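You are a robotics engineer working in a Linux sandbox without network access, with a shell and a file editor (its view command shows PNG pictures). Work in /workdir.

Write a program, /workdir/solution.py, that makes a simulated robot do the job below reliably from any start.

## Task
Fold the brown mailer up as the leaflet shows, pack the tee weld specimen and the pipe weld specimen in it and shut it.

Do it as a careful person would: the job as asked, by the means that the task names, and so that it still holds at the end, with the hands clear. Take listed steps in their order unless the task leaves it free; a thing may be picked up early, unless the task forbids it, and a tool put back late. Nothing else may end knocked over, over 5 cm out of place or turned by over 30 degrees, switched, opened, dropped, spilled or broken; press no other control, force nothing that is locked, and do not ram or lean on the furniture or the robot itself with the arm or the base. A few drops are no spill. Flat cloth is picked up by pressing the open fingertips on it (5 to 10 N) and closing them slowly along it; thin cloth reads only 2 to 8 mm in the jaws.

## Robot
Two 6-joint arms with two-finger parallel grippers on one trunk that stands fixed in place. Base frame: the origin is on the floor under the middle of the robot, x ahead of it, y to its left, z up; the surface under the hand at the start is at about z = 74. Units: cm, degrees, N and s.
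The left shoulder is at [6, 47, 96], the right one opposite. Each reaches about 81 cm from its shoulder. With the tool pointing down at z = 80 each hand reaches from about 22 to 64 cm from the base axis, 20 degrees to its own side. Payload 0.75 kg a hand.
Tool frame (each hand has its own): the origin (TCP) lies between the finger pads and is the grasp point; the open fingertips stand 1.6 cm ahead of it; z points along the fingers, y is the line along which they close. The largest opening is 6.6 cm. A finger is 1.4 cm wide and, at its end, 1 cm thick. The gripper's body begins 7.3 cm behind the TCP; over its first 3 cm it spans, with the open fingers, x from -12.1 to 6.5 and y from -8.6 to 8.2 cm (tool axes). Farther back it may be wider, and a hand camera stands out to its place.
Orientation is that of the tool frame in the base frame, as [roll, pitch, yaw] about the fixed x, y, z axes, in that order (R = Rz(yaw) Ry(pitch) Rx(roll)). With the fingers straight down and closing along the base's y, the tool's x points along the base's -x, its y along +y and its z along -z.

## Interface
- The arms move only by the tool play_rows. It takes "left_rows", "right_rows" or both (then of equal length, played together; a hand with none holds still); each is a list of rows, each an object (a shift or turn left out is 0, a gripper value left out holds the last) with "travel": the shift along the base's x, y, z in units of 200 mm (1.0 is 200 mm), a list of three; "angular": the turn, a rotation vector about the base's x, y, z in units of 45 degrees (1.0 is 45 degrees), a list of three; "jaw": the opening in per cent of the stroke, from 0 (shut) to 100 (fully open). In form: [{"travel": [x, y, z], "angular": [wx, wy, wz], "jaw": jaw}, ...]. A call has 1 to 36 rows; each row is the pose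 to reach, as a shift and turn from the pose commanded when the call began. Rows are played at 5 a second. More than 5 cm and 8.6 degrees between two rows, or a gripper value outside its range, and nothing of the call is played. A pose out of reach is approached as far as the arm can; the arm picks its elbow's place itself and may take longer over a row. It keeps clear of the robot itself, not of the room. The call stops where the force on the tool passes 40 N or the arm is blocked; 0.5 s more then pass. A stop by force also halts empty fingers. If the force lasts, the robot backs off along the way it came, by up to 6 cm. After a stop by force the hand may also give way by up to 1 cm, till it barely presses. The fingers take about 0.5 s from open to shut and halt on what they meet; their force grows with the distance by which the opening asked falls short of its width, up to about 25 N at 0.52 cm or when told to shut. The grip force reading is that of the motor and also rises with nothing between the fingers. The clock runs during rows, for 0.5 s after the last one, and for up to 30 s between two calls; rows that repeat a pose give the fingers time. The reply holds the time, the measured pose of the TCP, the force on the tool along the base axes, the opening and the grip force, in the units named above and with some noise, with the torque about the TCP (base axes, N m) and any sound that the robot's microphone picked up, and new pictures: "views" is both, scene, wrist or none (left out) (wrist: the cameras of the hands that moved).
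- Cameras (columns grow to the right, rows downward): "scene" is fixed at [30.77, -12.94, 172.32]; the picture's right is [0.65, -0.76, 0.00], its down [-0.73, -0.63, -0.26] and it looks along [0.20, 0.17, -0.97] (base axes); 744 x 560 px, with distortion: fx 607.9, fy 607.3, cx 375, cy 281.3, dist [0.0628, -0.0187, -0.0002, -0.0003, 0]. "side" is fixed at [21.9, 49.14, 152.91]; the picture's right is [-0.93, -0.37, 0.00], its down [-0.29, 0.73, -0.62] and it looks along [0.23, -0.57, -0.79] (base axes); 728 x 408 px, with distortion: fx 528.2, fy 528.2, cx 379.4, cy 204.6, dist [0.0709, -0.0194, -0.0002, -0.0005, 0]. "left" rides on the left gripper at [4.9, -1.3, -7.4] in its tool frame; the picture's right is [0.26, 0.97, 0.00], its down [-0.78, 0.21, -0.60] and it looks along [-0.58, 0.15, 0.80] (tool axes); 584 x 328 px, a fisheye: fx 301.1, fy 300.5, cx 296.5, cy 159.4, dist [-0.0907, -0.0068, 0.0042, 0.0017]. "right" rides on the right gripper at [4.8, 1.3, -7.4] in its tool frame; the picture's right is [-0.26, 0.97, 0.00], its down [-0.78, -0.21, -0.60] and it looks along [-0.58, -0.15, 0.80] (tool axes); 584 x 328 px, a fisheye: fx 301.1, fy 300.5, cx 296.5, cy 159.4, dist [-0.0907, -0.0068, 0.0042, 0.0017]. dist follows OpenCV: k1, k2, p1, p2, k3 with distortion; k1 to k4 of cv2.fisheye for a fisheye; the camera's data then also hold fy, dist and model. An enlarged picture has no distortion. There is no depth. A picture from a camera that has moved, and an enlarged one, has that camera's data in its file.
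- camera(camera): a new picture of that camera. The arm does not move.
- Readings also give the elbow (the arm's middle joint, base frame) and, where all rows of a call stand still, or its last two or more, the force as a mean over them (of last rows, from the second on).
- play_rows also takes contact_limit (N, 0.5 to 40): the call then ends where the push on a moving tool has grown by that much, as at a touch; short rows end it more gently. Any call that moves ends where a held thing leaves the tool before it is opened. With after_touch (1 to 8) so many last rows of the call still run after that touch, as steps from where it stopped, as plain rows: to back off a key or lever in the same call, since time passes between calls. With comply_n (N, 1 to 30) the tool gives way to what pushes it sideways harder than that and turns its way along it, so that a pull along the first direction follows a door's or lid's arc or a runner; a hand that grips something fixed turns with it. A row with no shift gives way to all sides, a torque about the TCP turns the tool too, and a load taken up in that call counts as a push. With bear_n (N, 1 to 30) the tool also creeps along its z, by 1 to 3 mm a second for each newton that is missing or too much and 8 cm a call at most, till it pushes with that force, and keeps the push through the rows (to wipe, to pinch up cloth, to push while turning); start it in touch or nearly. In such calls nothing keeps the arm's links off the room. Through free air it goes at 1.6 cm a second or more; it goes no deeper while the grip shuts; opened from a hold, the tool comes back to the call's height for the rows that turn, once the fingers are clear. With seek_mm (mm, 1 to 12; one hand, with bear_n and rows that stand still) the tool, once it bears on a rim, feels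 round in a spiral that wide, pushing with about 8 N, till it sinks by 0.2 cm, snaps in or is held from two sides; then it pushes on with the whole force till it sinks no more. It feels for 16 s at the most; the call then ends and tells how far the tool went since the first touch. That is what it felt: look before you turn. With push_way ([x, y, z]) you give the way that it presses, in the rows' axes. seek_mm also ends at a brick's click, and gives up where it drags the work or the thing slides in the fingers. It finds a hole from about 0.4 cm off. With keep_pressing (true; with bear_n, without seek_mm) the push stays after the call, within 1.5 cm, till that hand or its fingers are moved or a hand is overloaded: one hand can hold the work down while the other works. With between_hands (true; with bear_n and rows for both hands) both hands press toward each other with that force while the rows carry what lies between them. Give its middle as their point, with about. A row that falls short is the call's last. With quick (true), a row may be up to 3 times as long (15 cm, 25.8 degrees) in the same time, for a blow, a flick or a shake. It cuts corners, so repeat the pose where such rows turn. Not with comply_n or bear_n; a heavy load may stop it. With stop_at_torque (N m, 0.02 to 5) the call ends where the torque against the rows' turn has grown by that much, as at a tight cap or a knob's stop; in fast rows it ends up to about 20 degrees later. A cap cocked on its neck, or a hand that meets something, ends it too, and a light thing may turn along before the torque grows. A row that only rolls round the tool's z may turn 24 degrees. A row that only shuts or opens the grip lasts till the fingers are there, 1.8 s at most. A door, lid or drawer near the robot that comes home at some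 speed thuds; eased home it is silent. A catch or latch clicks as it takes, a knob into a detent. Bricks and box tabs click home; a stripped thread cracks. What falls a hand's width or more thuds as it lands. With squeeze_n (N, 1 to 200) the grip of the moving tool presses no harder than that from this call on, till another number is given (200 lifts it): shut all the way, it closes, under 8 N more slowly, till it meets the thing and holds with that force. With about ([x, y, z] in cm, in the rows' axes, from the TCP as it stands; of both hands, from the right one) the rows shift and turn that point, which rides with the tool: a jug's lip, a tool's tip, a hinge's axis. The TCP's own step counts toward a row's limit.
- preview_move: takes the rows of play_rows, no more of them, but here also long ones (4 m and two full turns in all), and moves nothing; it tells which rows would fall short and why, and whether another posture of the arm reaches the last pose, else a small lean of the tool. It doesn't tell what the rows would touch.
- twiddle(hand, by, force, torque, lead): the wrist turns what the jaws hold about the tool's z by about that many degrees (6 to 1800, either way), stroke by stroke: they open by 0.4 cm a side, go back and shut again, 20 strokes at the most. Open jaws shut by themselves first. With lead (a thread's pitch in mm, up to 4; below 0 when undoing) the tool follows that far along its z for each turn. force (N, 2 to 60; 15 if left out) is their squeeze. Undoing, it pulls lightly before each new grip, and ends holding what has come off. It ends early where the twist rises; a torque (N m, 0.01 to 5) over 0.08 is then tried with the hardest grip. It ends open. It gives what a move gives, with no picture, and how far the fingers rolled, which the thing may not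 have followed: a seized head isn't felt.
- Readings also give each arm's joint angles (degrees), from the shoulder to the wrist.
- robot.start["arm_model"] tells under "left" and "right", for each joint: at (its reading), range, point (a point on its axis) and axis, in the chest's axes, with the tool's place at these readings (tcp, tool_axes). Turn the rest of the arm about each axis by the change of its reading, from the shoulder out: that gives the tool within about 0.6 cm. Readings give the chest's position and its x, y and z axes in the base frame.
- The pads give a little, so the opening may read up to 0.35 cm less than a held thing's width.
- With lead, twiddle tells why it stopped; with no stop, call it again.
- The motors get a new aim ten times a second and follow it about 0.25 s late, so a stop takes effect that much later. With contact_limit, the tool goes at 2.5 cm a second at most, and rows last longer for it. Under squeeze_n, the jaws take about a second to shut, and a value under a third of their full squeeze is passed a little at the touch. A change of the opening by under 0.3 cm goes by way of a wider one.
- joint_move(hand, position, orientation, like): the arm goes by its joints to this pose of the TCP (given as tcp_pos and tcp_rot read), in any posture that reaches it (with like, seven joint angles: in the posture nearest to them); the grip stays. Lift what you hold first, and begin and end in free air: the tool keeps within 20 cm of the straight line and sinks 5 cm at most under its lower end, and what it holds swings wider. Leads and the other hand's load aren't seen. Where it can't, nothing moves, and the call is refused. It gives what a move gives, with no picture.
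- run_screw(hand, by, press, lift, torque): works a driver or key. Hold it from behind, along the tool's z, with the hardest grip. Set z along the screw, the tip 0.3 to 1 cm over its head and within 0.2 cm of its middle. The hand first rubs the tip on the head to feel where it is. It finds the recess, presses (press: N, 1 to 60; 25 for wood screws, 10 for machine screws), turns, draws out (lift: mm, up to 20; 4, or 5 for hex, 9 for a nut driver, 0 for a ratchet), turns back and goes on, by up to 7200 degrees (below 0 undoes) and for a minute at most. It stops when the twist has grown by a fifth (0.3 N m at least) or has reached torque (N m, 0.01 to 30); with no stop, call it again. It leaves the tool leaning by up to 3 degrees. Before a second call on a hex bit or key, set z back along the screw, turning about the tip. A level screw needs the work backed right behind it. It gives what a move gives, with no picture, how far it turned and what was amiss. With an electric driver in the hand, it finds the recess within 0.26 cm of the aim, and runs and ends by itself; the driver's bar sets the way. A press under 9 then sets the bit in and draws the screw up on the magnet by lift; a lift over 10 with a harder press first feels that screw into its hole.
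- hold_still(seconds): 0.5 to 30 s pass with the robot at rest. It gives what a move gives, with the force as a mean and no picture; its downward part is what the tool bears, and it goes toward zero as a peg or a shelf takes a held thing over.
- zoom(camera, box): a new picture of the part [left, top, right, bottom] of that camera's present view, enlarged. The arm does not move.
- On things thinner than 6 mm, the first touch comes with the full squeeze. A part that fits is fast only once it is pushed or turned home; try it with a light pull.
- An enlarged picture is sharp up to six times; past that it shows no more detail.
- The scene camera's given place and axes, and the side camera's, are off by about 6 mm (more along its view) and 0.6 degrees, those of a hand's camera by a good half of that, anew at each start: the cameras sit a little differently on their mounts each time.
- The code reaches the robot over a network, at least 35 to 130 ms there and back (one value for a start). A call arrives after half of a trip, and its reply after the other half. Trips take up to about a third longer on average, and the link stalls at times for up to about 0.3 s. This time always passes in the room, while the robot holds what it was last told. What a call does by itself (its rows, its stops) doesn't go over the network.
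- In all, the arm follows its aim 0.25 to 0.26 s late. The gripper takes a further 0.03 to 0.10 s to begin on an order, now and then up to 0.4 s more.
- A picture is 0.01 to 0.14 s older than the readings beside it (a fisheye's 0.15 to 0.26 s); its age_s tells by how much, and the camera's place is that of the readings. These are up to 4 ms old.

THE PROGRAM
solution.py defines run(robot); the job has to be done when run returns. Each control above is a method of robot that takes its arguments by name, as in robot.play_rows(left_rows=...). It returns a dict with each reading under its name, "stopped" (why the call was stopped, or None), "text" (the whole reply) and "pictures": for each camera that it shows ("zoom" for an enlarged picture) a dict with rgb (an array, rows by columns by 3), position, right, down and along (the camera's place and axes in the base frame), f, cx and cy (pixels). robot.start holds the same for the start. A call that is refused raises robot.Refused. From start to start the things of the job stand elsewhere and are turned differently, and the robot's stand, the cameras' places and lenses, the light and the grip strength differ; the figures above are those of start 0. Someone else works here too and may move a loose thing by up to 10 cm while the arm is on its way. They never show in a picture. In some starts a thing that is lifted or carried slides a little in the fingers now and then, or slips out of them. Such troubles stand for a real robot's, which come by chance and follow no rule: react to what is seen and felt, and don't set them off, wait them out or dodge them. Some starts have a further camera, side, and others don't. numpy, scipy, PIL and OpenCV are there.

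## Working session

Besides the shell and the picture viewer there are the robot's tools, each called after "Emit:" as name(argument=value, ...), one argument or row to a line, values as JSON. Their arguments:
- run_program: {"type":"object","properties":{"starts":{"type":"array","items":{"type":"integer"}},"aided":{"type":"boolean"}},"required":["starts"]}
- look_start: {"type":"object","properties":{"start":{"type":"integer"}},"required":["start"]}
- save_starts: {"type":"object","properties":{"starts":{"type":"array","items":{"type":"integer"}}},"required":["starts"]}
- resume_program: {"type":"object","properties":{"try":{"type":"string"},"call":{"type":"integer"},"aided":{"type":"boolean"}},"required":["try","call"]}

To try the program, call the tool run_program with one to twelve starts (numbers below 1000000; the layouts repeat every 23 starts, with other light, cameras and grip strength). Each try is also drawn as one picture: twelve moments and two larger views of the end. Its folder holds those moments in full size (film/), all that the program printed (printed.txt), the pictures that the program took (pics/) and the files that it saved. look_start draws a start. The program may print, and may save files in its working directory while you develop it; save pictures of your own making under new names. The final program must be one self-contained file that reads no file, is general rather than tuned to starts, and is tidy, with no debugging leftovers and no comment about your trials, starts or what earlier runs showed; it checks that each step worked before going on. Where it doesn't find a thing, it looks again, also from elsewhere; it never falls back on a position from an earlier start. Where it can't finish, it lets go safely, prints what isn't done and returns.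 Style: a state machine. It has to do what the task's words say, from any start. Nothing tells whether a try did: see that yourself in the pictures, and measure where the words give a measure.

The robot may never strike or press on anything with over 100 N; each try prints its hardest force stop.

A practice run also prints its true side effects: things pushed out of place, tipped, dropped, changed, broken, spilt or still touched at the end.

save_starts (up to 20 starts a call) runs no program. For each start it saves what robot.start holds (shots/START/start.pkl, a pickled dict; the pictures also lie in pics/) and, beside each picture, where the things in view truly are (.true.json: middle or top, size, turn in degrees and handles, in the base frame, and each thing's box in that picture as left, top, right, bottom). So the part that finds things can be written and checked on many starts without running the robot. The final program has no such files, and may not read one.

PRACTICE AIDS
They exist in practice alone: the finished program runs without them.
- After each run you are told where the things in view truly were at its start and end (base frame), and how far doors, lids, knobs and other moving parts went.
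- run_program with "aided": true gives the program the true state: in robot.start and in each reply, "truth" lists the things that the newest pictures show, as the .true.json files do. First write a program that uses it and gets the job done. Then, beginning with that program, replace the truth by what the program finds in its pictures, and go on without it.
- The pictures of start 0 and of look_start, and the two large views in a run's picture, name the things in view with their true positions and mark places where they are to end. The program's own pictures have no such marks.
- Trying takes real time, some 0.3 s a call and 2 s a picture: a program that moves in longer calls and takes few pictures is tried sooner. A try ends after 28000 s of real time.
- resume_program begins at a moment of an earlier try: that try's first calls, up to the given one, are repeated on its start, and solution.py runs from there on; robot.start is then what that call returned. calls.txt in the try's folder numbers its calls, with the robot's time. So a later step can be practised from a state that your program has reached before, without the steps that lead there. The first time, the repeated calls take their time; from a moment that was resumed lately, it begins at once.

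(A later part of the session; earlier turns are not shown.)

```bash
cd /workdir; cat src/hands.py
```

```text
# ---------------------------------------------------------------- moving about the mailer and looking at it

CALIBRATION = ((0, 0, 0, 27), (-45, 10, -50, 24), (-80, 25, -90, 22), (-165, 15, -70, 24), (-110, 0, 0, 22),
               (70, 15, -70, 24), (0, 35, -90, 22), (0, 20, -10, 20), (20, 0, 0, 18), (-30, 40, -120, 20))
PARKING = ((30, 38, 92), (26, 16, 104), (38, 52, 102))
LOOKOUTS = (((22, -4.5, 19), (160, 25, 160)), ((20, 0, 22), (172, 25, 172)))
SQUARE = -90.0


class Hands(Body):
    """Places and azimuths are given in the box frame for the right side; s = -1 mirrors them."""

    def __init__(self, robot):
        super().__init__(robot)
        self.box = None                             # the mailer as last seen, or as expected since
        self.scene = None                           # the scene camera, once it has been set against the arms
        self.table = None
        self.firm = {'topR', 'innerR', 'topL', 'innerL'}

    def hand(self, s):
        return self.right if s > 0 else self.left

    def at(self, s, x, y, z):
        return self.box.world(s * x, y, z)

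    def way(self, x, y, z):
        return self.box.R @ vec(x, y, z)

    def facing(self, s, spin, tilt=0.0, toward=0.0):
        return self.box.R @ (tool(spin, tilt, toward) if s > 0 else tool(180 - spin, tilt, 180 - toward))

    def leaning(self, lean, R):
        """Tool axes turned about the long creases, the fingers toward the lid's side."""
        return rot(self.way(1, 0, 0), lean) @ R

    def on(self, name, s, x, y, **angles):
        """A point of a panel, given on the flat blank, and the normal of the panel's outer face."""
        R, t = placements({**self.box.angles, **angles})[name]
        return self.box.world(R @ vec(s * x, y, 0) + t), -self.box.R @ R[:, 2]

    def park_pose(self, arm, which=0):
        return vec(*PARKING[which]) * (1, arm.side, 1), tool(0), OPEN

    def look_pose(self, s, which=0):
        (x, y, z), (spin, tilt, toward) = LOOKOUTS[which]
        frame = Box(np.clip(self.box.x, 34, 42), np.clip(self.box.y, -5, 5), SQUARE)
        R = tool(spin, tilt, toward) if s > 0 else tool(180 - spin, tilt, 180 - toward)
        return frame.world(s * x, y, z), frame.R @ R, OPEN

    # ------------------------------------------------------------ free air

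    def obstacles(self, arm):
        card, other = card_points(self.box), self.hand(arm.side)
        return np.r_[card[card[:, 2] > TABLE + 1], gripper_points(*other.aim, other.jaw)]

    def route(self, arm, goal):
        """Stops through free air to a pose: straight if there is room, else by a detour on the hand's own side."""
        s, points, (tip, R), found = -arm.side, self.obstacles(arm), arm.aim, []
        goal = tuple(old if new is None else new for new, old in zip((*goal, None, None), (tip, R, arm.jaw)))
        detours = [[]]

        def room(stop):
            """An upper arm that leans far back could meet what stands behind the robot."""
            return min(room_around(*stop[:3], points), (stop[3][1] + 22) / 3)

        for aside in (self.at(s, 24, -4, 14), self.at(s, 31, -2, 16), self.at(s, 36, 6, 18)):
            back, over = (tip - 8 * R[:, 2],), (goal[0] - 8 * goal[1][:, 2], goal[1])
            detours += [[(aside,)], [(aside, goal[1])], [(aside,), (aside, goal[1])], [back, (aside, goal[1]), over],
                        [back, (aside,), (aside, goal[1]), over]]
        for detour in detours:
            try:
                stops = self.plan({arm: detour + [goal]})[arm]
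            except Trouble:
                continue
            found.append((min(map(room, stops)), stops))
            if found[-1][0] >= min(1.8, room((tip, R, arm.jaw, arm.aim_q)), room(stops[-1])) - 0.3:
                break
        if not found:
            raise Trouble('the %s hand cannot reach %s' % (arm.name, np.round(goal[0], 1)))
        return max(found, key=lambda way: way[0])[1]

    def travel(self, goals, **options):
        """goals: arm -> pose."""
        self.follow({arm: self.route(arm, goal) for arm, goal in goals.items()}, **options)

    def rise(self, *arms, by=4.0):
        self.move({arm: [(arm.aim[0] + by * Z,)] for arm in arms}, speed=8)

    def withdraw(self):
        """Lets go of whatever the fingers hold and draws both hands back."""
        for arm in self.arms.values():
            tip, R = arm.aim
            jaw = min(max(arm.gap, arm.jaw) + 2.0, OPEN)
            for back in (-8 * R[:, 2] + 2 * Z, 7 * Z, -4 * R[:, 2], 3 * Z):
                try:
                    self.go(arm, (tip + 0.5 * Z, R, jaw), (tip + back,), speed=6, squeeze_n=200)
                    break
                except (Trouble, self.robot.Refused):
                    continue

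    def press(self, spots, level=CARD, give=0.6):
        """Sets hands down on the card or the table until their arms give way by so much. spots: arm -> (point, R, jaw).

        Returns how much higher than expected each hand has come to rest.
        """
        def pose(arm, height):
            point, R, jaw = spots[arm]
            return point + 1.3 * min(height, 0) * R[:, 2] * (1, 1, 0) + (level + clearance(R, jaw) + height) * Z, R, jaw

        self.move({arm: [pose(arm, 3), pose(arm, 0.8)] for arm in spots})
        self.settle(*spots)
        soft = {arm: arm.softness(arm.aim_q) for arm in spots}
        self.move({arm: [pose(arm, -soft[arm] * max(give + 0.1, 0.5))] for arm in spots}, speed=2.5, hold=1)
        felt = {arm: arm.pose()[0][2] - pose(arm, 0)[0][2] for arm in spots}
        if max(felt.values()) > 0.8:
            raise Trouble('something lies under the fingers')
        light = {arm: [pose(arm, max(felt[arm], -0.7) - soft[arm] * give - 0.05)] for arm in spots
                 if arm.error()[2] < soft[arm] * give - 0.1}
        if light:
            self.move(light, speed=2.5, hold=1)
        return felt

    # ------------------------------------------------------------ looking

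    def overhead(self, middle, radius):
        """An enlarged picture from the scene camera."""
        camera = self.scene or View(self.robot.start['pictures']['scene'])
        half = min(radius * camera.f[0] / np.linalg.norm(middle - camera.position), camera.h / 2)
        column, row = np.clip(camera.project(middle), half / 2, (camera.w - half / 2, camera.h - half / 2))
        corners = np.clip([column - half, row - half, column + half, row + half], 0, (camera.w, camera.h) * 2)
        view = colours(View(self.robot.zoom(camera='scene', box=corners.astype(int).tolist())['pictures']['zoom']))
        view.position, view.axes = camera.position, camera.axes
        return view

    def find_mailer(self):
        for which in range(len(PARKING)):
            for arm in self.arms.values():
                self.jump(arm, *self.park_pose(arm, which)[:2])
            box, share = find_blank(colours(View(self.picture('scene'))))
            if share > 0.4:
                return box
        raise Trouble('the flat mailer was not found')

    def shoot(self, arm, box):
        """Pictures of the flat blank from one hand in many postures."""
        shots, s = [], arm.side
        for spin, tilt, toward, height in CALIBRATION:
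            R = tool(spin * s, tilt, toward * s)
            sight = R @ unit((-0.58, 0.15 * s, 0.8))
            tip = box.origin + vec(3, 4 * s, 0) - sight * height / max(-sight[2], 0.6) - R @ vec(4.9, 0, -9)
            tip[0], tip[2] = np.clip(tip[0], 28, 42), max(tip[2], TABLE + 8)
            while arm.solve(tip, R, HOME, 5) is None and tip[1] * s < 40:
                tip[1] += 2 * s
            self.go(arm, (tip, R))
            self.wait(0.7)
            shots.append(Shot(arm, self.picture(arm.name)))
        self.go(arm, self.park_pose(arm))
        shots = [shot for shot in shots if shot.measure(box)]
        if len(shots) < 6:
            raise Trouble('the %s hand saw too little of the mailer' % arm.name)
        return shots

    def calibrate(self):
        """Finds the errors of both arms and of the scene camera, with the flat blank as the target."""
        box = self.find_mailer()
        for arm in self.arms.values():
            self.go(arm, self.park_pose(arm))
        before = self.overhead(box.world(0, 6, 0), 32)
        register(before, box)
        shots = self.shoot(self.left, box) + self.shoot(self.right, box)
        view = self.overhead(box.world(0, 6, 0), 32)
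        view.position, view.axes = before.position, before.axes
        if not see_box([view], [box], (), CREASES)[0].near(box, 0.4, 0.4, 1.0):
            raise Trouble('the mailer has been moved')
        box = fit_arms([self.left, self.right], box, shots)
        if register(view, box) < 0.5:
            raise Trouble('the scene camera does not show the mailer clearly')
        self.box, self.scene = box, View(self.robot.start['pictures']['scene'])
        self.scene.position, self.scene.axes = view.position, view.axes

    def look(self, loose=(), others=()):
        """Finds the mailer anew. loose: the creases that have been worked on; others: what else it may be like."""
        found = []
        for which in range(len(LOOKOUTS)):
            with suppress(Trouble):
                self.travel({self.hand(s): self.look_pose(s, which) for s in (1, -1)})
            self.wait(0.7)
            views = [Shot(arm, self.picture(arm.name)).view for arm in self.arms.values()]
            views.append(self.overhead(self.box.world(0, 3, 4), 32))
            firm = {name for name in self.firm if name.replace('top', 'inner') not in loose}
            for doubtful in (loose, [name for name in CREASES if name not in firm and 'top' not in name]):
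                found.append(see_box(views, [self.box, *others], doubtful, firm))
                box, share = max(found, key=lambda sight: sight[1])
                if share > 0.48:
                    self.box = box
                    return
        if share < 0.35:
            raise Trouble('the mailer is not seen clearly')
        self.box = box
```

```bash
cd /workdir; cat src/folds.py
```

```text
# ---------------------------------------------------------------- folding

class Folds(Hands):
    """Card springs back to a little over half of its fold, so each crease is bent well past its final angle."""

    def sweep(self, arm, name, pose, to, speed=8):
        """Leads a hand along pose(angle) while a crease goes to an angle."""
        self.go(arm, *[pose(a) for a in span(self.box.angles[name], to)], speed=speed)
        self.box.angles[name] = to

    # ------------------------------------------------------------ from flat to the first grip

    def drag_path(self, arm, stages, spots):
        """The stops of a hand that presses on the first of the spots which it can follow all the way."""
        s = -arm.side if abs(wrap(self.box.yaw - SQUARE)) < 90 else arm.side
        for x, y in spots:
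            points = [stage.world(s * x, y, 0) for stage in stages]
            for R in [tool(0, tilt, -55 * arm.side) for tilt in (0, 12, 24, 36, 45)]:
                stops = [(p, R, 0.0, arm.solve(p, R, HOME, 8)) for p in points]
                if all(q is not None and room_around(p, R, 0, np.empty((0, 3))) > 0.3 for p, _, _, q in stops):
                    if gaps(points, self.table.bare).max() < 1:
                        return stops
        raise Trouble('the %s hand cannot follow the mailer' % arm.name)

    def drag(self, goal, tried=0, give=0.7):
        """Slides the flat blank to a place with both hands pressing on it."""
        turn = np.clip(wrap(goal.yaw - self.box.yaw), -80, 80)
        goal = Box(goal.x, goal.y, self.box.yaw + turn, self.box.angles)
        stages = [self.box.toward(goal, f) for f in np.linspace(0, 1, 4 + int(abs(turn) / 8))]
        spots = np.roll([(14, 0), (11.3, 8), (10.5, 16.5), (11.3, -8)], -(tried // 4), 0)
        paths = {arm: self.drag_path(arm, stages, spots) for arm in self.arms.values()}
        self.move({arm: [(path[0][0] + 10 * Z, *path[0][1:3])] for arm, path in paths.items()})
        self.press({arm: path[0][:3] for arm, path in paths.items()}, give=give)
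        levels = {arm: arm.aim[0][2] + give * arm.softness(arm.aim_q) for arm in paths}
        self.move({arm: [(vec(*p[:2], levels[arm] - give * arm.softness(q)),) for p, _, _, q in path[1:]]
                   for arm, path in paths.items()}, speed=5, hold=3)
        self.box = goal
        self.rise(*paths, by=10)

    def peel_wing(self):
        """Raises the right wing: a finger presses on its edge and takes it along by friction."""
        arm, holder, now = self.right, self.left, max(self.box.angles['wingR'], 0)
        hold, R = self.facing(1, 135, 25, 45), self.facing(1, 90, 21, 72)
        hinge, out = self.at(1, WING_X, 16.7, 0), self.way(1, 0, 0)
        self.move({holder: [(self.at(1, -6, 16.7, 6), hold, 0)], arm: [(self.at(1, 15, 16.7, 6), R, 0)]})
        self.press({holder: (self.at(1, -6, 16.7, 0), hold, 0)})
        felt = self.press({arm: (hinge + (WING + 1.45) * out, R, 0.0)}, level=0, give=0.15)[arm]
        ground = np.clip(felt, -0.4, 0.3) + clearance(R, 0) - WING * sind(now)
        edge = hinge + (WING * cosd(now) - 0.5) * out
        self.move({arm: [(vec(*edge[:2], arm.aim[0][2]),)], holder: [(holder.aim[0] + 0.5 * out,)]}, speed=5)
        self.creep(arm, 0.5 * Z, 6)
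        self.creep(arm, 0.5 * Z, 6)
        for a in span(now + 8, 88, 15):
            reach = WING * cosd(a) + 1.0 - np.interp(a, (30, 75), (1.5, 0.2))
            self.go(arm, (hinge + reach * out + (WING * sind(min(a, 58 + now)) + ground) * Z,), speed=5)
        self.wait(4)
        self.go(arm, (self.at(1, 14, 16.7, 5),), (self.at(1, 14, 16.7, 9),), speed=8)
        self.rise(holder)
        self.box.angles['wingR'] = 46

    def wing_grip(self, back, wing, lead=0.0, play=0.0, out=0.0):
        """Fingers astride the right wing's edge; they are steeper than the wing by lead."""
        edge = self.on('wingR', 1, 13.15, 17.0, back=back, lid=0, wingR=wing)[0]
        R = self.box.R @ placements({'back': back, 'wingR': wing + lead})['wingR'][0]
        across = 2.1 * sind(lead) / cosd(lead)
        return edge + R @ vec(out - 2.1, 0, across / 2), R @ np.array([-Y, Z, -X]).T, across + 2 * play

    def lift_lid(self, most=88):
        """Lifts the lid by its wing, which starts the back wall's crease."""
        arm, holder = self.right, self.left
        hold, spot = self.facing(-1, 70, 35, 100), self.at(-1, 3, 1, 0)
        back, wing = max(self.box.angles['back'], 0), self.box.angles['wingR']
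        lead = max(54 - wing, 0)
        start = self.wing_grip(back, wing, lead, 1.2, 4.5)
        self.move({holder: [(spot + 8 * Z, hold, 0)], arm: [(start[0] + 5 * Z, *start[1:]), start]})
        self.press({holder: (spot, hold, 0)})
        self.settle(arm)
        self.go(arm, self.wing_grip(back, wing, lead, 1.2), self.wing_grip(back, wing, lead, 0.3), speed=5)
        self.go(arm, *[self.wing_grip(back, wing + a, lead - a, 0.3) for a in span(0, lead)],
                self.wing_grip(back, wing + lead), speed=2, hold=2, squeeze_n=12)
        self.sweep(arm, 'back', lambda a: self.wing_grip(a, np.interp(a, (back + 8, 70), (wing + lead, -16))), most, 10)
        self.wait(8)
        self.sweep(arm, 'back', lambda a: self.wing_grip(a, -3), 54, 12)
        self.box.angles.update(back=46, wingR=3)
        self.go(arm, self.wing_grip(53, -3, 0, 1.3), self.wing_grip(53, -3, 0, 1.3, 6), speed=12, squeeze_n=200)
        self.rise(holder, by=8)

    def front_grip(self, wall, floor=0.0, lead=0.0, play=0.0, out=0.0):
        """Fingers astride the front wall's edge. Wall and floor are slopes; the fingers are steeper by lead."""
        hinge = vec(4.6, HALF_Y - 2 * HALF_Y * cosd(floor), 2 * HALF_Y * sind(floor) + 0.4)
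        edge = hinge + WALL * vec(0, -cosd(wall), sind(wall))
        up, normal = vec(0, -cosd(wall + lead), sind(wall + lead)), vec(0, sind(wall + lead), cosd(wall + lead))
        along = -up * cosd(8) - X * sind(8)
        across = 3.3 * sind(lead) / cosd(lead)
        return (self.box.world(edge + (out - 3.3) * up + across / 2 * normal),
                self.box.R @ np.array([np.cross(along, normal), -normal, along]).T, min(across + 2 * play, OPEN))

    def raise_front(self, place, most=110):
        """Presses the raised lid down, which tips the front wall into the air, and bends that wall in the other hand."""
        arm, holder, back = self.right, self.left, self.box.angles['back']
        R, self.box.angles['floor'] = self.facing(-1, 0, 22, 135), 0.0

        def on_lid(angle, off=0.0):
            point, normal = self.on('lid', -1, 4.0, HALF_Y + 10.0, back=angle, lid=0)
            return against(point - off * normal, -normal, R)

        self.go(holder, (on_lid(back)[0] + 5 * Z, R, 0), on_lid(back, 1.5))
        self.go(holder, *[on_lid(a) for a in span(back, 2)], speed=6)
        floor = back - 4
        wall = floor + max(self.box.angles['front'], 0)
        lead = max(72 - wall, 0)
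        self.go(arm, self.front_grip(wall, floor, lead, 3, 12), self.front_grip(wall, floor, lead, 3, 5))
        self.settle(arm)
        self.go(arm, self.front_grip(wall, floor, lead, 3), self.front_grip(wall, floor, lead, 0.2), speed=6)
        self.go(arm, *[self.front_grip(wall + a, floor, lead - a) for a in span(0, lead, 5)], speed=4, hold=2)
        self.go(holder, (holder.aim[0] + 14 * Z,), self.look_pose(-1))
        self.go(arm, *[self.front_grip(np.interp(f, (0, floor), (85, wall + lead)), f) for f in span(floor, 0, 5)], speed=10)
        self.box = self.box.toward(place, 1).bent({'front': 85})
        self.go(arm, self.front_grip(85), speed=6)
        self.sweep(arm, 'front', self.front_grip, most, 10)
        self.wait(5)
        self.go(arm, *[self.front_grip(a) for a in span(most, 80)], self.front_grip(60, 0, 20, 3), speed=10, hold=2)
        self.box.angles['front'] = 60
        self.rise(arm, by=8)

    # ------------------------------------------------------------ front and back walls

    def hold_flap(self):
        """Presses the left side flap on the table with open fingers."""
        R, spot = self.facing(-1, 0, 18, 180), self.at(-1, 17.8, 0, 0)
        self.go(self.left, (spot + 12 * Z, R, OPEN))
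        self.press({self.left: (spot, R, OPEN)}, give=0.7)

    def set_front(self, most=158):
        arm, R = self.right, self.facing(1, 105, 20, 172)

        def pose(front, off=0.0):
            point, normal = self.on('front', 1, 3.2, -HALF_Y - np.interp(front, (90, 125), (4.9, 4.4)), front=front)
            if front < 90:
                point, normal = point - self.way(0, cosd(front), 0), self.way(0, -1, 0)
            return against(point + off * normal, normal, R)

        self.hold_flap()
        start = pose(self.box.angles['front'], 1.3)
        self.go(arm, (start[0] + 9 * Z, R, 0), start)
        self.sweep(arm, 'front', pose, most)
        self.wait(11)
        self.sweep(arm, 'front', pose, 70, 12)
        self.box.angles['front'] = 88
        self.rise(arm, self.left, by=10)

    def set_back(self, most=158):
        arm = self.right

        def pose(back, r=16.8, off=0.0):
            R = self.facing(1, 190, 58, np.interp(r, (12, 16.8), (216, np.interp(back, (45, 100), (178, 195)))))
            point, normal = self.on('back', 1, 6.2, HALF_Y + r, back=back)
            return against(point + off * normal, normal, R)

        self.hold_flap()
        start = pose(self.box.angles['back'], off=2.5)
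        self.go(arm, (self.at(1, 20, -4, 16), start[1], 0), (start[0] + self.way(8, 0, 0),), start)
        self.sweep(arm, 'back', pose, 128)
        self.go(arm, *[pose(128, r) for r in span(16.8, 4.5, 1)], speed=8)
        self.sweep(arm, 'back', partial(pose, r=4.5), most)
        self.wait(12)
        self.sweep(arm, 'back', partial(pose, r=4.5), 89, 10)
        self.box.angles['back'] = 86
        self.go(arm, (arm.aim[0] + self.way(11, 2, 2),), (self.at(1, 21, 0, 10),))
        self.rise(self.left, by=12)

    def wall_grip(self, s, x, lean, jaw=0.0, height=3.0, roll=0.0):
        """Fingers astride the front wall; roll tips the mailer about the floor's edge on this hand's side."""
        point = self.on('front', s, x, -HALF_Y - 2.2, front=90 - (min(lean, 5) if jaw else lean))[0] + (height - 2.2) * Z
        edge, turn = self.at(s, HALF_X, 0, 0), rot(self.way(0, 1, 0), s * roll)
        return edge + turn @ (point - edge), turn @ self.leaning(lean, self.facing(s, 0, 15, 180)), jaw

    def hold_wall(self, s, x):
        """Grips the front wall from above, at x toward the hand's own side."""
        arm, grip = self.hand(s), partial(self.wall_grip, s, x)
        self.go(arm, grip(25, 4, 14), grip(17, 4, 7.5))
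        self.settle(arm)
        self.go(arm, grip(9, 4, 4.5), grip(4, 2), grip(4, 0.6), speed=6)
        self.go(arm, grip(4), speed=2, hold=3)
        self.box.angles['front'] = 86

    def leave_wall(self, s, x):
        grip = partial(self.wall_grip, s, x)
        self.go(self.hand(s), grip(4, 2.5), grip(10, 4, 4.5), grip(17, 4, 7.5), grip(25, 4, 14), speed=10)

    def slide(self, goal):
        """Takes the mailer by its front wall and slides it to a place."""
        s, start, path = 1 if self.box.y < goal.y else -1, self.box, []
        self.hold_wall(s, 2.0)
        for share in span(0, 1, 0.25):
            self.box = start.toward(goal, share)
            path.append(self.wall_grip(s, 2.0, 4))
        self.go(self.hand(s), *path, speed=5, hold=2)
        self.leave_wall(s, 2.0)

    # ------------------------------------------------------------ ears and sides

    def fold_ear(self, s, name, most=156):
        arm, wall, way = (self.hand(s), 'front', -1) if name[0] == 'f' else (self.hand(s), 'back', 1)
        first, last = (vec(150, 56, 180), vec(170, 60, 180)) if way < 0 else (vec(150, 56, 188), vec(160, 60, 162))

        def pose(ear, off=0.0):
            R = self.facing(s, *first + (last - first) * np.clip(ear / 90, 0, 1))
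            radius = np.interp(ear, (0, 90, 120), (4.1, 3.1, 2.8))
            point, normal = self.on(name, s, EAR_X + radius, way * (HALF_Y + 2.3), **{name: ear, wall: 86})
            return against(point + off * normal, normal, R)

        start = pose(self.box.angles[name], 1.4)
        self.go(arm, (start[0] + self.way(8 * s, 0, 5), start[1], 0), (start[0] + self.way(5 * s, 0, 1),), start)
        self.sweep(arm, name, pose, most)
        self.wait(7)
        self.sweep(arm, name, pose, 75, 10)
        self.box.angles[name] = 86
        self.go(arm, (self.at(s, 20, 0, 8),))

    def back_stop(self, s, off=0.0):
        """Fingers behind the back wall."""
        point, normal = self.on('back', s, 7.3, HALF_Y + 4.1)
        return against(point + off * normal, normal, self.facing(s, 188, 65, 207))

    def straighten_back(self, s):
        """Pushes the back wall upright from behind."""
        arm, start = self.hand(s), self.back_stop(s, 1.0)
        self.travel({arm: (start[0] + self.way(7 * s, 0, 1), start[1], 0)})
        self.go(arm, start)
        self.box.angles['back'] = 95
        self.go(arm, self.back_stop(s), speed=4, hold=8)
        self.box.angles['back'] = 87
        self.go(arm, self.back_stop(s, 0.8), (start[0] + self.way(8 * s, 0, 1),), speed=12)

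    def under_side(self, s, angle):
        """Fingers under the side flap, which stands at an angle."""
        outer, top, inner = sided(s, 'outer', 'top', 'inner')
        tilt = np.interp(angle, (20, 90), (55, 24))
        R = self.facing(s, np.interp(tilt, (24, 35, 45, 55), (265, 220, 175, 160)), tilt, 180)
        point, normal = self.on(inner, s, np.interp(angle, (35, 90), (20.1, 19.1)), -2, **{outer: angle, top: 0, inner: 0})
        return against(point + 1.5 * sind(max(35 - angle, 0)) * normal, normal, R)

    def over_side(self, s, angle, wall=90.0):
        """One finger on the inner wall, which has been rolled over by an angle, and the other outside the outer wall."""
        outer, top, inner = sided(s, 'outer', 'top', 'inner')
        tilt = np.interp(angle, (0, 90, 165), (24, 14, 0))
        R = self.leaning(np.interp(angle, (0, 60), (0, 8)), self.facing(s, np.interp(angle, (0, 30), (265, 270)), tilt, 180))
        along = np.interp(angle, (0, 60, 135, 148, 160, 180), (19.1, 19.0, 20.5, 20.8, 21.3, 20.5))
        point, normal = self.on(inner, s, along, -2, **{outer: wall, top: angle / 2, inner: angle / 2})
        n = np.abs(normal @ R)
        finger = point + normal * (0.7 * n[0] + 0.5 * n[1] + CARD / 2)
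        out = R[:, 1] * np.sign(R[:, 1] @ self.way(s, 0, 0))
        room = HALF_X + WALL * cosd(wall) + np.interp(angle, (75, 120, 160, 180), (1.6, 0.5, 0.4, 0.1)) - s * self.box.local(finger)[0]
        jaw = np.clip(room / cosd(tilt) - 0.5, 0, OPEN * min(angle / 50, 1))
        return finger + out * (0.5 + jaw / 2), R, jaw

    def raise_side(self, s):
        """Stands a side flap up. If it lies on the table, the hand on the front wall tips the mailer to let a finger under."""
        arm, holder, outer = self.hand(s), self.hand(-s), sided(s, 'outer')[0]
        flat = self.box.angles[outer] < 22
        now = 14 if flat else self.box.angles[outer] - 8
        start = self.under_side(s, now)
        self.travel({arm: (start[0] + self.way(4 * s, 0, 0.3), start[1], 0)})
        if flat:
            self.go(holder, *[self.wall_grip(-s, 5.5, 4, roll=a) for a in (5, 10)], speed=8)
        self.go(arm, start, speed=8)
        if flat:
            self.go(holder, *[self.wall_grip(-s, 5.5, 4, roll=a) for a in (5, 0)], speed=6)
        self.box.angles[outer] = now
        self.sweep(arm, outer, partial(self.under_side, s), 90)

    def lower_side(self, s):
        arm, outer = self.hand(s), sided(s, 'outer')[0]
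        self.sweep(arm, outer, partial(self.under_side, s), 36, 14)
        self.box.angles[outer] = 43
        self.go(arm, (arm.aim[0] + self.way(4 * s, 0, 0),))

    def catch_side(self, s):
        """Stands up a side that has been rolled over before and has sprung back; returns how far it is rolled."""
        arm, (outer, top, inner) = self.hand(s), (self.box.angles[name] for name in sided(s, 'outer', 'top', 'inner'))
        start = self.over_side(s, top + inner, outer)
        self.travel({arm: (start[0] + self.way(1.5 * s, 0, 4), *start[1:])})
        self.go(arm, *[self.over_side(s, top + inner + 10 * f, outer + f * (90 - outer)) for f in np.linspace(0, 1, 6)], speed=6)
        self.box.angles[sided(s, 'outer')[0]] = 90
        return top + inner + 10

    def roll_side(self, s, now=0.0):
        """Rolls the inner wall over the ears, pinches the side and presses its tab into the floor's slot."""
        arm, clicks = self.hand(s), self.clicks
        self.go(self.hand(-s), self.wall_grip(-s, 5.5, 1), speed=6)
        for a, b in ((now, max(now, 148)), (max(now, 148), 160), (160, 168), (168, 180)):
            self.go(arm, *[self.over_side(s, c) for c in span(a, b, 4)], speed=6)
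        self.box.angles.update(zip(sided(s, 'top', 'inner', 'fear', 'bear'), (95, 85, 90, 90)))
        low = arm.aim[0]
        for up, squeeze in ((0, 8), (1.0, 10), (1.5, 13)):
            self.go(arm, (low + up * Z, None, 0), speed=4, hold=2, squeeze_n=6)
            self.go(arm, (None, None, 0), hold=4, squeeze_n=200)
            self.go(arm, (low + (up / 2 - 1.2) * Z,), speed=2, hold=2, squeeze_n=squeeze)
            if self.clicks > clicks:
                break
        self.go(arm, (None, None, 2.5), (arm.aim[0] - 8 * arm.aim[1][:, 2],), speed=8, squeeze_n=200)
        self.travel({arm: self.look_pose(s)})

    # ------------------------------------------------------------ wings, tuck flap and lid

    def lid_grip(self, s, jaw=0.0, up=0.0, lean=3.0):
        """Fingers astride the upright lid, from above; it leans forward by lean."""
        point = self.on('lid', s, 3.0, 18.6 + up, lid=90 + lean - self.box.angles['back'])[0]
        return point, self.leaning(lean + up, self.facing(s, 0, 8 + 2 * up, 180)), jaw

    def fold_wing(self, s, most=176):
        arm, holder, name, grip = self.hand(s), self.hand(-s), sided(s, 'wing')[0], partial(self.lid_grip, -s)

        def pose(wing, off=0.0):
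            R = self.facing(s, 150, 62, np.interp(wing, (0, 90), (188, 162)))
            point, normal = self.on(name, s, WING_X + np.interp(wing, (0, 90, 120), (4.3, 3.4, 3.1)), 17.0, **{name: wing})
            return against(point + off * normal, normal, R)

        self.travel({holder: grip(OPEN, 3.5, 19)})
        self.go(holder, grip(OPEN, 3.5), speed=12)
        self.settle(holder)
        self.go(holder, grip(OPEN, 0.5), grip(0.8), speed=7)
        self.go(holder, grip(), speed=2, hold=3)
        self.box.angles['lid'] = 93 - self.box.angles['back']
        start = pose(self.box.angles[name], 1.4)
        self.travel({arm: (start[0] + self.way(5 * s, 0, 0), start[1], 0)})
        self.go(arm, start)
        self.sweep(arm, name, pose, most)
        self.wait(7)
        self.sweep(arm, name, pose, 80, 10)
        self.box.angles[name] = 92
        self.go(arm, (self.at(s, 20, 0, 14),))
        self.go(holder, grip(5), grip(5, 3.5), grip(5, 3.5, 19), speed=12)
        self.box.angles['lid'] = 0

    def tuck_grip(self, lid, tuck, jaw=0.0, up=0.0):
        """Fingers astride the tuck flap, from its free end."""
        point = self.on('tuck', 1, 0.0, 22.7, lid=lid, tuck=tuck)[0]
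        R = self.leaning(self.box.angles['back'] - 90 + lid + tuck, self.facing(1, 180, 23, 180))
        return point - up * R[:, 2], R, jaw

    def fold_tuck(self, most=88):
        arm, lid, now = self.right, self.box.angles['lid'], self.box.angles['tuck']
        self.travel({self.left: self.park_pose(self.left), arm: self.tuck_grip(lid, now, 5, 6)})
        self.settle(arm)
        self.go(arm, self.tuck_grip(lid, now, 5), self.tuck_grip(lid, now, 0.8), speed=8)
        self.go(arm, self.tuck_grip(lid, now), speed=2, hold=3)
        self.box.angles['back'] += 2
        self.sweep(arm, 'tuck', lambda a: self.tuck_grip(lid + np.interp(a - now, (0, 10, 60), (0, 5, 3)), a), most, 7)
        self.wait(7)
        rest = 0.58 * most
        self.sweep(arm, 'tuck', partial(self.tuck_grip, lid), rest, 10)
        self.go(arm, self.tuck_grip(lid, rest, 3), self.tuck_grip(lid, rest, 3, 6), speed=10)
        self.box.angles['back'] -= 2

    def on_tuck(self, lid, tuck, off=0.0, spare=OPEN):
        """One finger on the tuck flap; the other is clear of the lid by spare."""
        R = self.leaning(max(lid + tuck / 2 - 90, 20), self.facing(1, 180, np.interp(lid, (0, 30), (22, 10)), 180))
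        across = R[:, 1] * np.sign(R[:, 1] @ self.way(0, 1, 0))
        point, normal = self.on('tuck', 1, -4.0, 21.0 + np.interp(lid + tuck, (50, 100, 125), (4.3, 4.0, 3.5)), lid=lid, tuck=tuck)
        n = np.abs(normal @ R)
        inner = point + normal * (0.7 * n[0] + 0.5 * n[1] + off) + 0.5 * across
        point, normal = self.on('lid', 1, -4.0, 18.0, lid=lid)
        jaw = ((point - inner) @ normal + 0.7 * abs(normal @ R[:, 0])) / (across @ normal) + spare
        jaw = min(jaw, np.interp(lid, (6, 22), (0, OPEN)))
        return inner + across * jaw / 2, R, jaw

    def on_lid(self, lid, lean, jaw):
        """The rear finger on the lid."""
        R = self.leaning(lean, self.facing(1, 180, np.interp(lean, (0, 30), (16, 10)), 180))
        across = R[:, 1] * np.sign(R[:, 1] @ self.way(0, 1, 0))
        point, normal = self.on('lid', 1, -4.0, 17.8, lid=lid)
        return point + normal * 0.7 * abs(normal @ R[:, 0]) - across * jaw / 2, R, jaw

    def shut_lid(self):
        """Pinches the tuck flap in behind the front wall and presses the lid home, the other hand backing the mailer."""
        arm, holder, lid, tuck = self.right, self.left, self.box.angles['lid'], self.box.angles['tuck']
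        start, stop = self.on_tuck(lid, tuck, 2.0), self.back_stop(-1, 1.0)
        self.travel({holder: (stop[0] + self.way(-7, 0, 1), stop[1], 0), arm: (start[0] + 2.5 * Z, *start[1:])})
        self.move({holder: [stop], arm: [start]}, speed=8)
        self.settle(holder, arm)
        self.box.angles['back'] = 90
        self.move({holder: [self.back_stop(-1, -0.2)], arm: [self.on_tuck(lid, tuck)]}, speed=4)
        stages = [(lid, tuck, OPEN, 0)] + [stage for stage in TUCKING if stage[1] > tuck + 5 and (stage[0] > lid - 8 or stage[1] > 100)]
        for a, b in zip(stages, stages[1:]):
            poses = [(self.on_tuck(c[0], c[1], 0, c[2]), c[3]) for c in np.linspace(a, b, 3)[1:]]
            self.go(arm, *[(tip + push * self.way(0.5, 1, -0.4), R, jaw) for (tip, R, jaw), push in poses], speed=6)
        for stage in PRESSING:
            self.go(arm, self.on_lid(*stage), speed=6)
        self.box.angles.update(lid=90, tuck=90)
        self.wait(15)
        self.go(arm, self.on_lid(94, 16, OPEN), self.on_lid(94, 16, 3.0), speed=4, hold=4)
        self.go(arm, self.on_lid(94, 16, 4.5), speed=4)
        self.go(arm, (arm.aim[0] + 1.5 * Z,), speed=2)
        self.move({arm: [(arm.aim[0] + 2 * Z,), (arm.aim[0] + 8 * Z,)],
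                   holder: [self.back_stop(-1, 1.0), (self.at(-1, 18, 8, 8),)]}, speed=8)


# lid, tuck flap, the rear finger's room over the lid, and how far the hand leads against the card's spring
TUCKING = ((8, 55, OPEN, 0), (15, 70, OPEN, 0), (24, 85, OPEN, 0.2), (35, 98, 3, 0.6), (43, 108, 1.0, 1.0),
           (47, 114, -0.25, 0.8), (51, 119, -0.3, 0.4), (60, 119, -0.3, 0.3), (68, 117, -0.3, 0.3))
# lid, the fingers' lean and their opening
PRESSING = ((72, 22, 4.0), (77, 3, 4.2), (82, 3, OPEN), (92, 6, OPEN), (101, 8, OPEN))
```

```bash
cd /workdir; cat src/states.py src/pack.py src/room.py
```

```text
# ---------------------------------------------------------------- the state machine

State = namedtuple('State', 'name reached act loose back tries place')


class Job(Packing):

    def __init__(self, robot):
        super().__init__(robot)
        self.tries, self.to_do = Counter(), []

    def angle(self, name):
        return self.box.angles[name]

    def locked(self, s):
        outer, top, inner = (self.angle(name) for name in sided(s, 'outer', 'top', 'inner'))
        return outer > 80 and top + inner > 160

    def in_the_way(self):
        """The specimens that lie where the work is done, or almost out of reach."""
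        used = self.table.in_use(self.box)
        return [name for name, item in self.items.items() if gaps([item.place], used)[0] < 5
                or gaps([item.place], [arm.points[1] for arm in self.arms.values()])[0] > 55]

    def survey(self):
        for arm in self.arms.values():
            self.go(arm, self.park_pose(arm))
        view = colours(View(self.picture('scene')))
        view.position, view.axes = self.scene.position, self.scene.axes
        self.find_items(SPECIMENS)
        self.table = Table(view, self.box)

    def clear(self):
        self.stow(self.in_the_way()[0])

    def fold_ears(self, s):
        self.hold_wall(-s, -2.6)
        for name in sided(s, 'fear', 'bear'):
            if self.angle(name) < 76:
                self.fold_ear(s, name)
        self.leave_wall(-s, -2.6)

    def start_side(self, s):
        self.hold_wall(-s, 5.5)
        self.raise_side(s)
        self.lower_side(s)
        self.leave_wall(-s, 5.5)

    def lock_side(self, s):
        self.hold_wall(-s, 5.5)
        if not self.locked(-s) or self.angle('back') < 85:
            self.straighten_back(s)
        if sum(self.angle(name) for name in sided(s, 'top', 'inner')) > 50:
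            self.roll_side(s, self.catch_side(s))
        else:
            self.raise_side(s)
            self.roll_side(s)
        self.leave_wall(-s, 5.5)

    def states(self):
        """Each state: its goal, what is done to reach it, the creases that this moves, and the state to go back to."""
        angle, done = self.angle, []

        def add(name, reached, act, loose=None, back=None, tries=3, place=None):
            done.append(State(name, reached, act, loose, back or name, tries, place))

        add('calibrating', lambda: self.scene is not None, self.calibrate)
        add('finding the specimens', lambda: self.table is not None, self.survey)
        add('making room', lambda: not self.in_the_way(), self.clear, tries=6)
        add('squaring the blank', lambda: angle('back') > 15 or self.box.near(self.table.flat, 1.5, 2.5, 5),
            lambda: self.drag(self.table.flat, self.tries['squaring the blank']), [], tries=10)
        add('raising a wing', lambda: angle('wingR') > 35 or angle('back') > 33, self.peel_wing, ['wingR'],
            'making room', 6)
        add('lifting the lid', lambda: angle('back') > 33, self.lift_lid, ['back', 'wingR'], 'making room', 4)
        add('raising the front wall', lambda: angle('front') > 45 and not angle('floor'),
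            lambda: self.raise_front(self.table.work), ['front', 'back'], 'lifting the lid', 4)
        add('folding the front wall', lambda: angle('front') > 76, self.set_front, ['front'], place=3.5)
        add('folding the back wall', lambda: angle('back') > 75, self.set_back, ['back'], place=3.5)
        for s, side in ((1, 'right'), (-1, 'left')):
            ears = sided(s, 'fear', 'bear')
            add('folding the %s ears' % side, lambda ears=ears: min(map(angle, ears)) >= 76, partial(self.fold_ears, s),
                ears, place=3.5)
        add('raising the left side', lambda: angle('outerL') > 28, partial(self.start_side, -1), ['outerL'], place=3.5)
        for s, side in ((1, 'right'), (-1, 'left')):
            add('locking the %s side' % side, partial(self.locked, s), partial(self.lock_side, s),
                sided(s, 'outer', 'inner'), tries=4, place=3.5)
        for name in SPECIMENS:
            add('packing the %s specimen' % name, partial(self.in_box, name), partial(self.pack, name), [], tries=6, place=3.5)
        for s, side in ((1, 'right'), (-1, 'left')):
            wing = sided(s, 'wing')
            add('folding the %s wing' % side, lambda wing=wing: angle(wing[0]) > 80, partial(self.fold_wing, s), wing, place=3.5)
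        add('folding the tuck flap', lambda: angle('tuck') > 33, self.fold_tuck, ['tuck'], place=2.0)
        add('shutting the lid', lambda: angle('lid') + angle('back') > 170, self.shut_lid, ['lid', 'tuck'], tries=5, place=3.5)
        return done

    def attempt(self, state):
        """Acts once and then looks at what has come of it."""
        before, troubled = copy.deepcopy(self.box), False
        try:
            state.act()
        except (Trouble, self.robot.Refused):
            troubled = True
            self.withdraw()
        if state.loose is not None or (troubled and self.box):
            self.look(state.loose or [], self.alternatives(before))
        for s in (1, -1):
            if self.locked(s) if self.box else False:
                self.firm.update(sided(s, 'outer', 'fear', 'bear'))
        if state.name.startswith('packing') and not state.reached():
            name = state.name.split()[2]
            if name not in self.look_inside(self.right):
                self.find_items([name])
        elif troubled and self.table and self.angle('back') < 33:
            self.find_items(SPECIMENS)

    def alternatives(self, before):
        """What the mailer may be like if the last step has not gone as expected."""
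        halfway = {name: (self.angle(name) + before.angles[name]) / 2 for name in CREASES}
        shapes = [before.angles, halfway, self.box.angles]
        if before.angles['back'] > 25 and before.angles['front'] < 45:
            shapes += [{**before.angles, 'floor': tipped} for tipped in (0, before.angles['back'])]
        return [before.toward(self.box, f).bent(angles) for f in (0, 0.25, 0.5, 0.75, 1) for angles in shapes]

    def work(self):
        """Runs the states in turn."""
        states = self.states()
        names, tries, i = [state.name for state in states], self.tries, 0
        while i < len(states):
            state = states[i]
            self.to_do = names[i:]
            if state.reached():
                i += 1
                continue
            if state.place and self.angle('lid') < 15 and not self.box.near(self.table.work, state.place, 3.5, 8) \
                    and tries['sliding'] < 8:
                state = State('sliding', None, partial(self.slide, self.table.work), [], state.name, 8, None)
            tries[state.name] += 1
            if tries[state.name] > state.tries:
                raise Trouble('it did not work in %d tries' % state.tries)
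            self.attempt(state)
            if not (state.reached and state.reached()):
                i = names.index(state.back)


def run(robot):
    job = Job(robot)
    try:
        job.work()
    except (Trouble, robot.Refused) as trouble:
        job.withdraw()
        print('Stopped: %s. Not done: %s.' % (trouble, ', '.join(job.to_do)))


# ---------------------------------------------------------------- handling the specimens

SPECIMENS = ('tee', 'pipe')
LEAN = 16


class Packing(Folds):

    def __init__(self, robot):
        super().__init__(robot)
        self.items = {}

    def on_floor(self, item):
        x, y, _ = np.abs(self.box.local(item.place))
        return x < 8 and y < 4.5

    def in_box(self, name):
        return self.on_floor(self.items[name])

    def hand_view(self, arm):
        self.wait(0.7)
        return Shot(arm, self.picture(arm.name)).view

    def look_inside(self, arm):
        """Looks for the specimens on the mailer's floor; returns the names of those that lie there."""
        self.travel({arm: (self.at(1, 0, -2, 10), self.box.R @ tool(270, LEAN, 90), OPEN)})
        view = self.hand_view(arm)
        found = [find_item(view, name, self.box.origin, 8, True) for name in SPECIMENS]
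        found = {item.name: item for item in found if item.merit > -0.1 and self.on_floor(item)}
        self.items.update(found)
        return list(found)

    def find_items(self, names):
        """Looks for specimens with the scene camera, moving the arms aside to one place after another."""
        missing = list(names)
        for which in range(len(PARKING)):
            self.travel({arm: self.park_pose(arm, which) for arm in self.arms.values()})
            last = [self.items[name].place for name in missing if name in self.items]
            for middle in last + [vec(48, -27, TABLE), vec(48, 27, TABLE)]:
                view = self.overhead(middle, 30)
                for on_card in (False, True)[:1 + (which > 0)]:
                    for item in [find_item(view, name, middle, 36, on_card) for name in missing]:
                        if item.merit > 0:
                            self.items[item.name] = item
                            missing.remove(item.name)
                if not missing:
                    return
        raise Trouble('the %s specimen was not found' % missing[0])

    def close_look(self, arm, item):
        view = self.hand_view(arm)
        for radius, on_card in ((4, False), (12, False), (12, True)):
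            seen = find_item(view, item.name, item.place, radius, on_card)
            if seen.merit > -0.05:
                return seen
        raise Trouble('the %s specimen is not where it was' % item.name)

    def grip_for(self, item):
        """The best way to take a specimen: the arm, its pose, its tilt and the width to be held."""
        others = [other.place + Z for other in self.items.values() if other.name != item.name]
        leaflet = self.table.leaflet[gaps(self.table.leaflet, [item.place]) < 22]
        leaflet = [p + vec(0.5 * h - 3.5, 0, h) for p in leaflet[::3] for h in (2, 8, 14)]
        for arm in sorted(self.arms.values(), key=lambda arm: arm.side * (self.box.y - item.y)):
            points, ways = np.vstack([self.obstacles(arm), *others, *leaflet]), []
            for tilt in (LEAN, 0, -16, 32, -32, 42):
                for point, spin, width in item.grips():
                    R = tool(spin, tilt, spin + 180)
                    tip = point + (0.1 + clearance(R, 0)) * Z + 0.5 * R[:, 2] * (1, 1, 0)
                    qs = [arm.solve(tip + h * Z, R, HOME, 6) for h in (0, 9)]
                    if all(q is not None and q[4] > 20 for q in qs):
                        room = min(room_around(tip + h * Z, R, OPEN, points) for h in (0, 4.5, 9))
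                        worth = 40 * min(room, 2) - abs(tilt - LEAN) - 2 * width - 0.1 * abs(qs[0][5] + 120 * arm.side)
                        ways.append((worth, arm, tip, R, tilt, width))
            if ways:
                return max(ways, key=lambda way: way[0])[1:]
        raise Trouble('the %s specimen is out of reach' % item.name)

    def hover(self, name):
        """Brings a hand over a specimen, looking at it on the way down; returns the grip, or None if it has moved."""
        item = self.items[name]
        arm, tip, R, tilt, width = self.grip_for(item)
        self.travel({arm: (tip + 9 * Z, R, OPEN)})
        for _ in range(2):
            seen = self.items[name] = self.close_look(arm, item)
            if np.linalg.norm(seen.place - item.place) > 1.5 or abs(wrap(seen.yaw - item.yaw)) > 12:
                self.go(arm, (vec(*arm.aim[0][:2], tip[2] + 9),), speed=10)
                return None
            turn = rot(Z, wrap(seen.yaw - item.yaw))
            item, tip, R = seen, seen.place + turn @ (tip - item.place), turn @ R
            self.go(arm, (tip + 4 * Z, R), speed=10)
        self.settle(arm)
        return arm, tip, R, tilt, width

    def pick(self, name):
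        """Takes a specimen off the table."""
        grip = self.hover(name) or self.hover(name) or self.hover(name)
        if not grip:
            raise Trouble('the %s specimen does not stay where it was seen' % name)
        arm, tip, R, tilt, width = grip
        self.go(arm, (tip,), speed=5)
        self.go(arm, (None, None, 0), speed=8, hold=3, squeeze_n=200)
        if not width - 0.7 < arm.gap < width + 0.9:
            raise Trouble('the %s specimen is not in the fingers' % name)
        self.go(arm, (tip + 3 * Z,), speed=6, carrying=True)
        return arm, tip, R, tilt

    def stow(self, name):
        """Sets a specimen down at the nearest free spot that is in easy reach."""
        arm, tip, R, _ = self.pick(name)
        item, spots = self.items[name], self.table.bare
        reach = gaps(spots, arm.points[1:2])
        room = np.minimum(gaps(spots, self.table.in_use(self.box)) - 7, gaps(spots, self.table.leaflet) - 12)
        room = np.minimum(room, gaps(spots, self.table.barred) - 4)
        room = np.minimum(room, gaps(spots, [other.place for other in self.items.values() if other is not item]) - 10)
        cost = 10 * np.maximum(-room, 0) + 10 * np.maximum(np.abs(reach - 45) - 7, 0) + gaps(spots, [item.place])
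        for spot in spots[np.argsort(cost)[:40]]:
            for yaw in (0, 30, -30, 60, -60):
                there = spot + rot(Z, yaw) @ (tip - item.place), rot(Z, yaw) @ R
                if all(arm.solve(there[0] + h * Z, there[1], margin=6) is not None for h in (0, 8)):
                    self.go(arm, (there[0] + 3 * Z, there[1]), (there[0] + 0.2 * Z,), speed=8, carrying=True)
                    self.items[name] = Item(name, *spot[:2], item.yaw + yaw)
                    self.go(arm, (None, None, OPEN), speed=6, hold=1)
                    self.rise(arm, by=8)
                    self.travel({arm: self.park_pose(arm)})
                    return
        self.go(arm, (tip,), speed=6)
        raise Trouble('there is no spot for the %s specimen' % name)

    def pack(self, name):
        """Lays a specimen on the mailer's floor, beside the other one."""
        arm, _, _, tilt = self.pick(name)
        packed = [self.box.local(self.items[other].place)[0] for other in SPECIMENS if other != name and self.in_box(other)]
        s = -np.sign(packed[0]) if packed else -arm.side
        R = self.box.R @ tool(270, LEAN, 90)
        tip = self.at(s, 3.2, 0.2, CARD + 0.2 + clearance(R, 0) + 2.3 * sind(abs(LEAN - tilt)))
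        self.go(arm, (arm.aim[0] + 4.5 * Z,), speed=8, carrying=True)
        self.travel({arm: (tip + self.way(0, -1.5, 7.5), R)}, carrying=True)
        self.settle(arm)
        self.go(arm, (tip + self.way(0, -0.5, 3),), (tip,), speed=6, carrying=True)
        self.go(arm, (None, None, min(arm.gap + 1.2, OPEN)), speed=4, hold=2)
        self.go(arm, (tip + self.way(0, -2, 9),), speed=10)
        self.look_inside(arm)


# ---------------------------------------------------------------- room to move in

def gripper_blocks(jaw):
    """The gripper as blocks in its own axes, from the tip: their middles and half sizes."""
    half = jaw / 2
    bounds = np.array([(-0.9, 0.9, half + 1.2, -3.2, 0), (-1.8, 1.8, half + 2.2, -6, -3.2), (-2.8, 2.8, half + 3.2, -8.9, -6),
                       (-2.8, 2.8, 8.6, -11.5, -8.9), (-3.6, 6.5, 2.6, -11.5, -8.9), (-12.1, 0, 2.4, -15, -8.9),
                       (-3.5, 3.5, 3.5, -24, -11.5)])
    low, high = np.c_[bounds[:, 0], -bounds[:, 2], bounds[:, 3]], bounds[:, [1, 2, 4]]
    return (low + high) / 2, (high - low) / 2


LATTICE = np.array([(x, y, z) for x in (-1, 0, 1) for y in np.linspace(-1, 1, 5) for z in (-1, 0, 1)])


def gripper_points(tip, R, jaw):
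    middles, halves = gripper_blocks(jaw)
    return tip + (middles[:, None] + halves[:, None] * LATTICE).reshape(-1, 3) @ R.T


def room_around(tip, R, jaw, points):
    """The gripper's distance from the points, from the robot's trunk and, but for its fingers, from the table."""
    middles, halves = gripper_blocks(jaw)
    own = gripper_points(tip, R, jaw)
    room = min(own[2 * len(LATTICE):, 2].min() - TABLE, np.maximum(own[:, 0] - 16, own[:, 2] - 83).min() - 1.5)
    local = (points - tip) @ R
    local = local[np.abs(local - (0, 0, -10)).max(1) < 20]
    return min(room, (np.abs(local[:, None] - middles) - halves).max(2).min(initial=9))


def face_points(outline, spacing=1.5):
    grid = np.mgrid[-21:22:spacing, -12:27:spacing, 0:1].reshape(3, -1).T
    return np.r_[grid[within(outline, grid)], edge_points(outline, 1.0)[0]]


FACES = {name: face_points(panel[3]) for name, panel in PANELS.items()}


def card_points(box):
    places = placements(box.angles)
    return box.world(np.concatenate([FACES[name] @ R.T + t for name, (R, t) in places.items()]))


def clearance(R, jaw):
    """How far the lowest corner of the fingers lies under their middle."""
    return abs(R[2, 1]) * (1.0 + jaw / 2) + abs(R[2, 0]) * 0.7


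def against(point, normal, R):
    """The pose in which the shut fingers' end touches a face at a point."""
    n = np.abs(normal @ R)
    return point + normal * (0.7 * n[0] + n[1] + CARD / 2), R, 0.0
```

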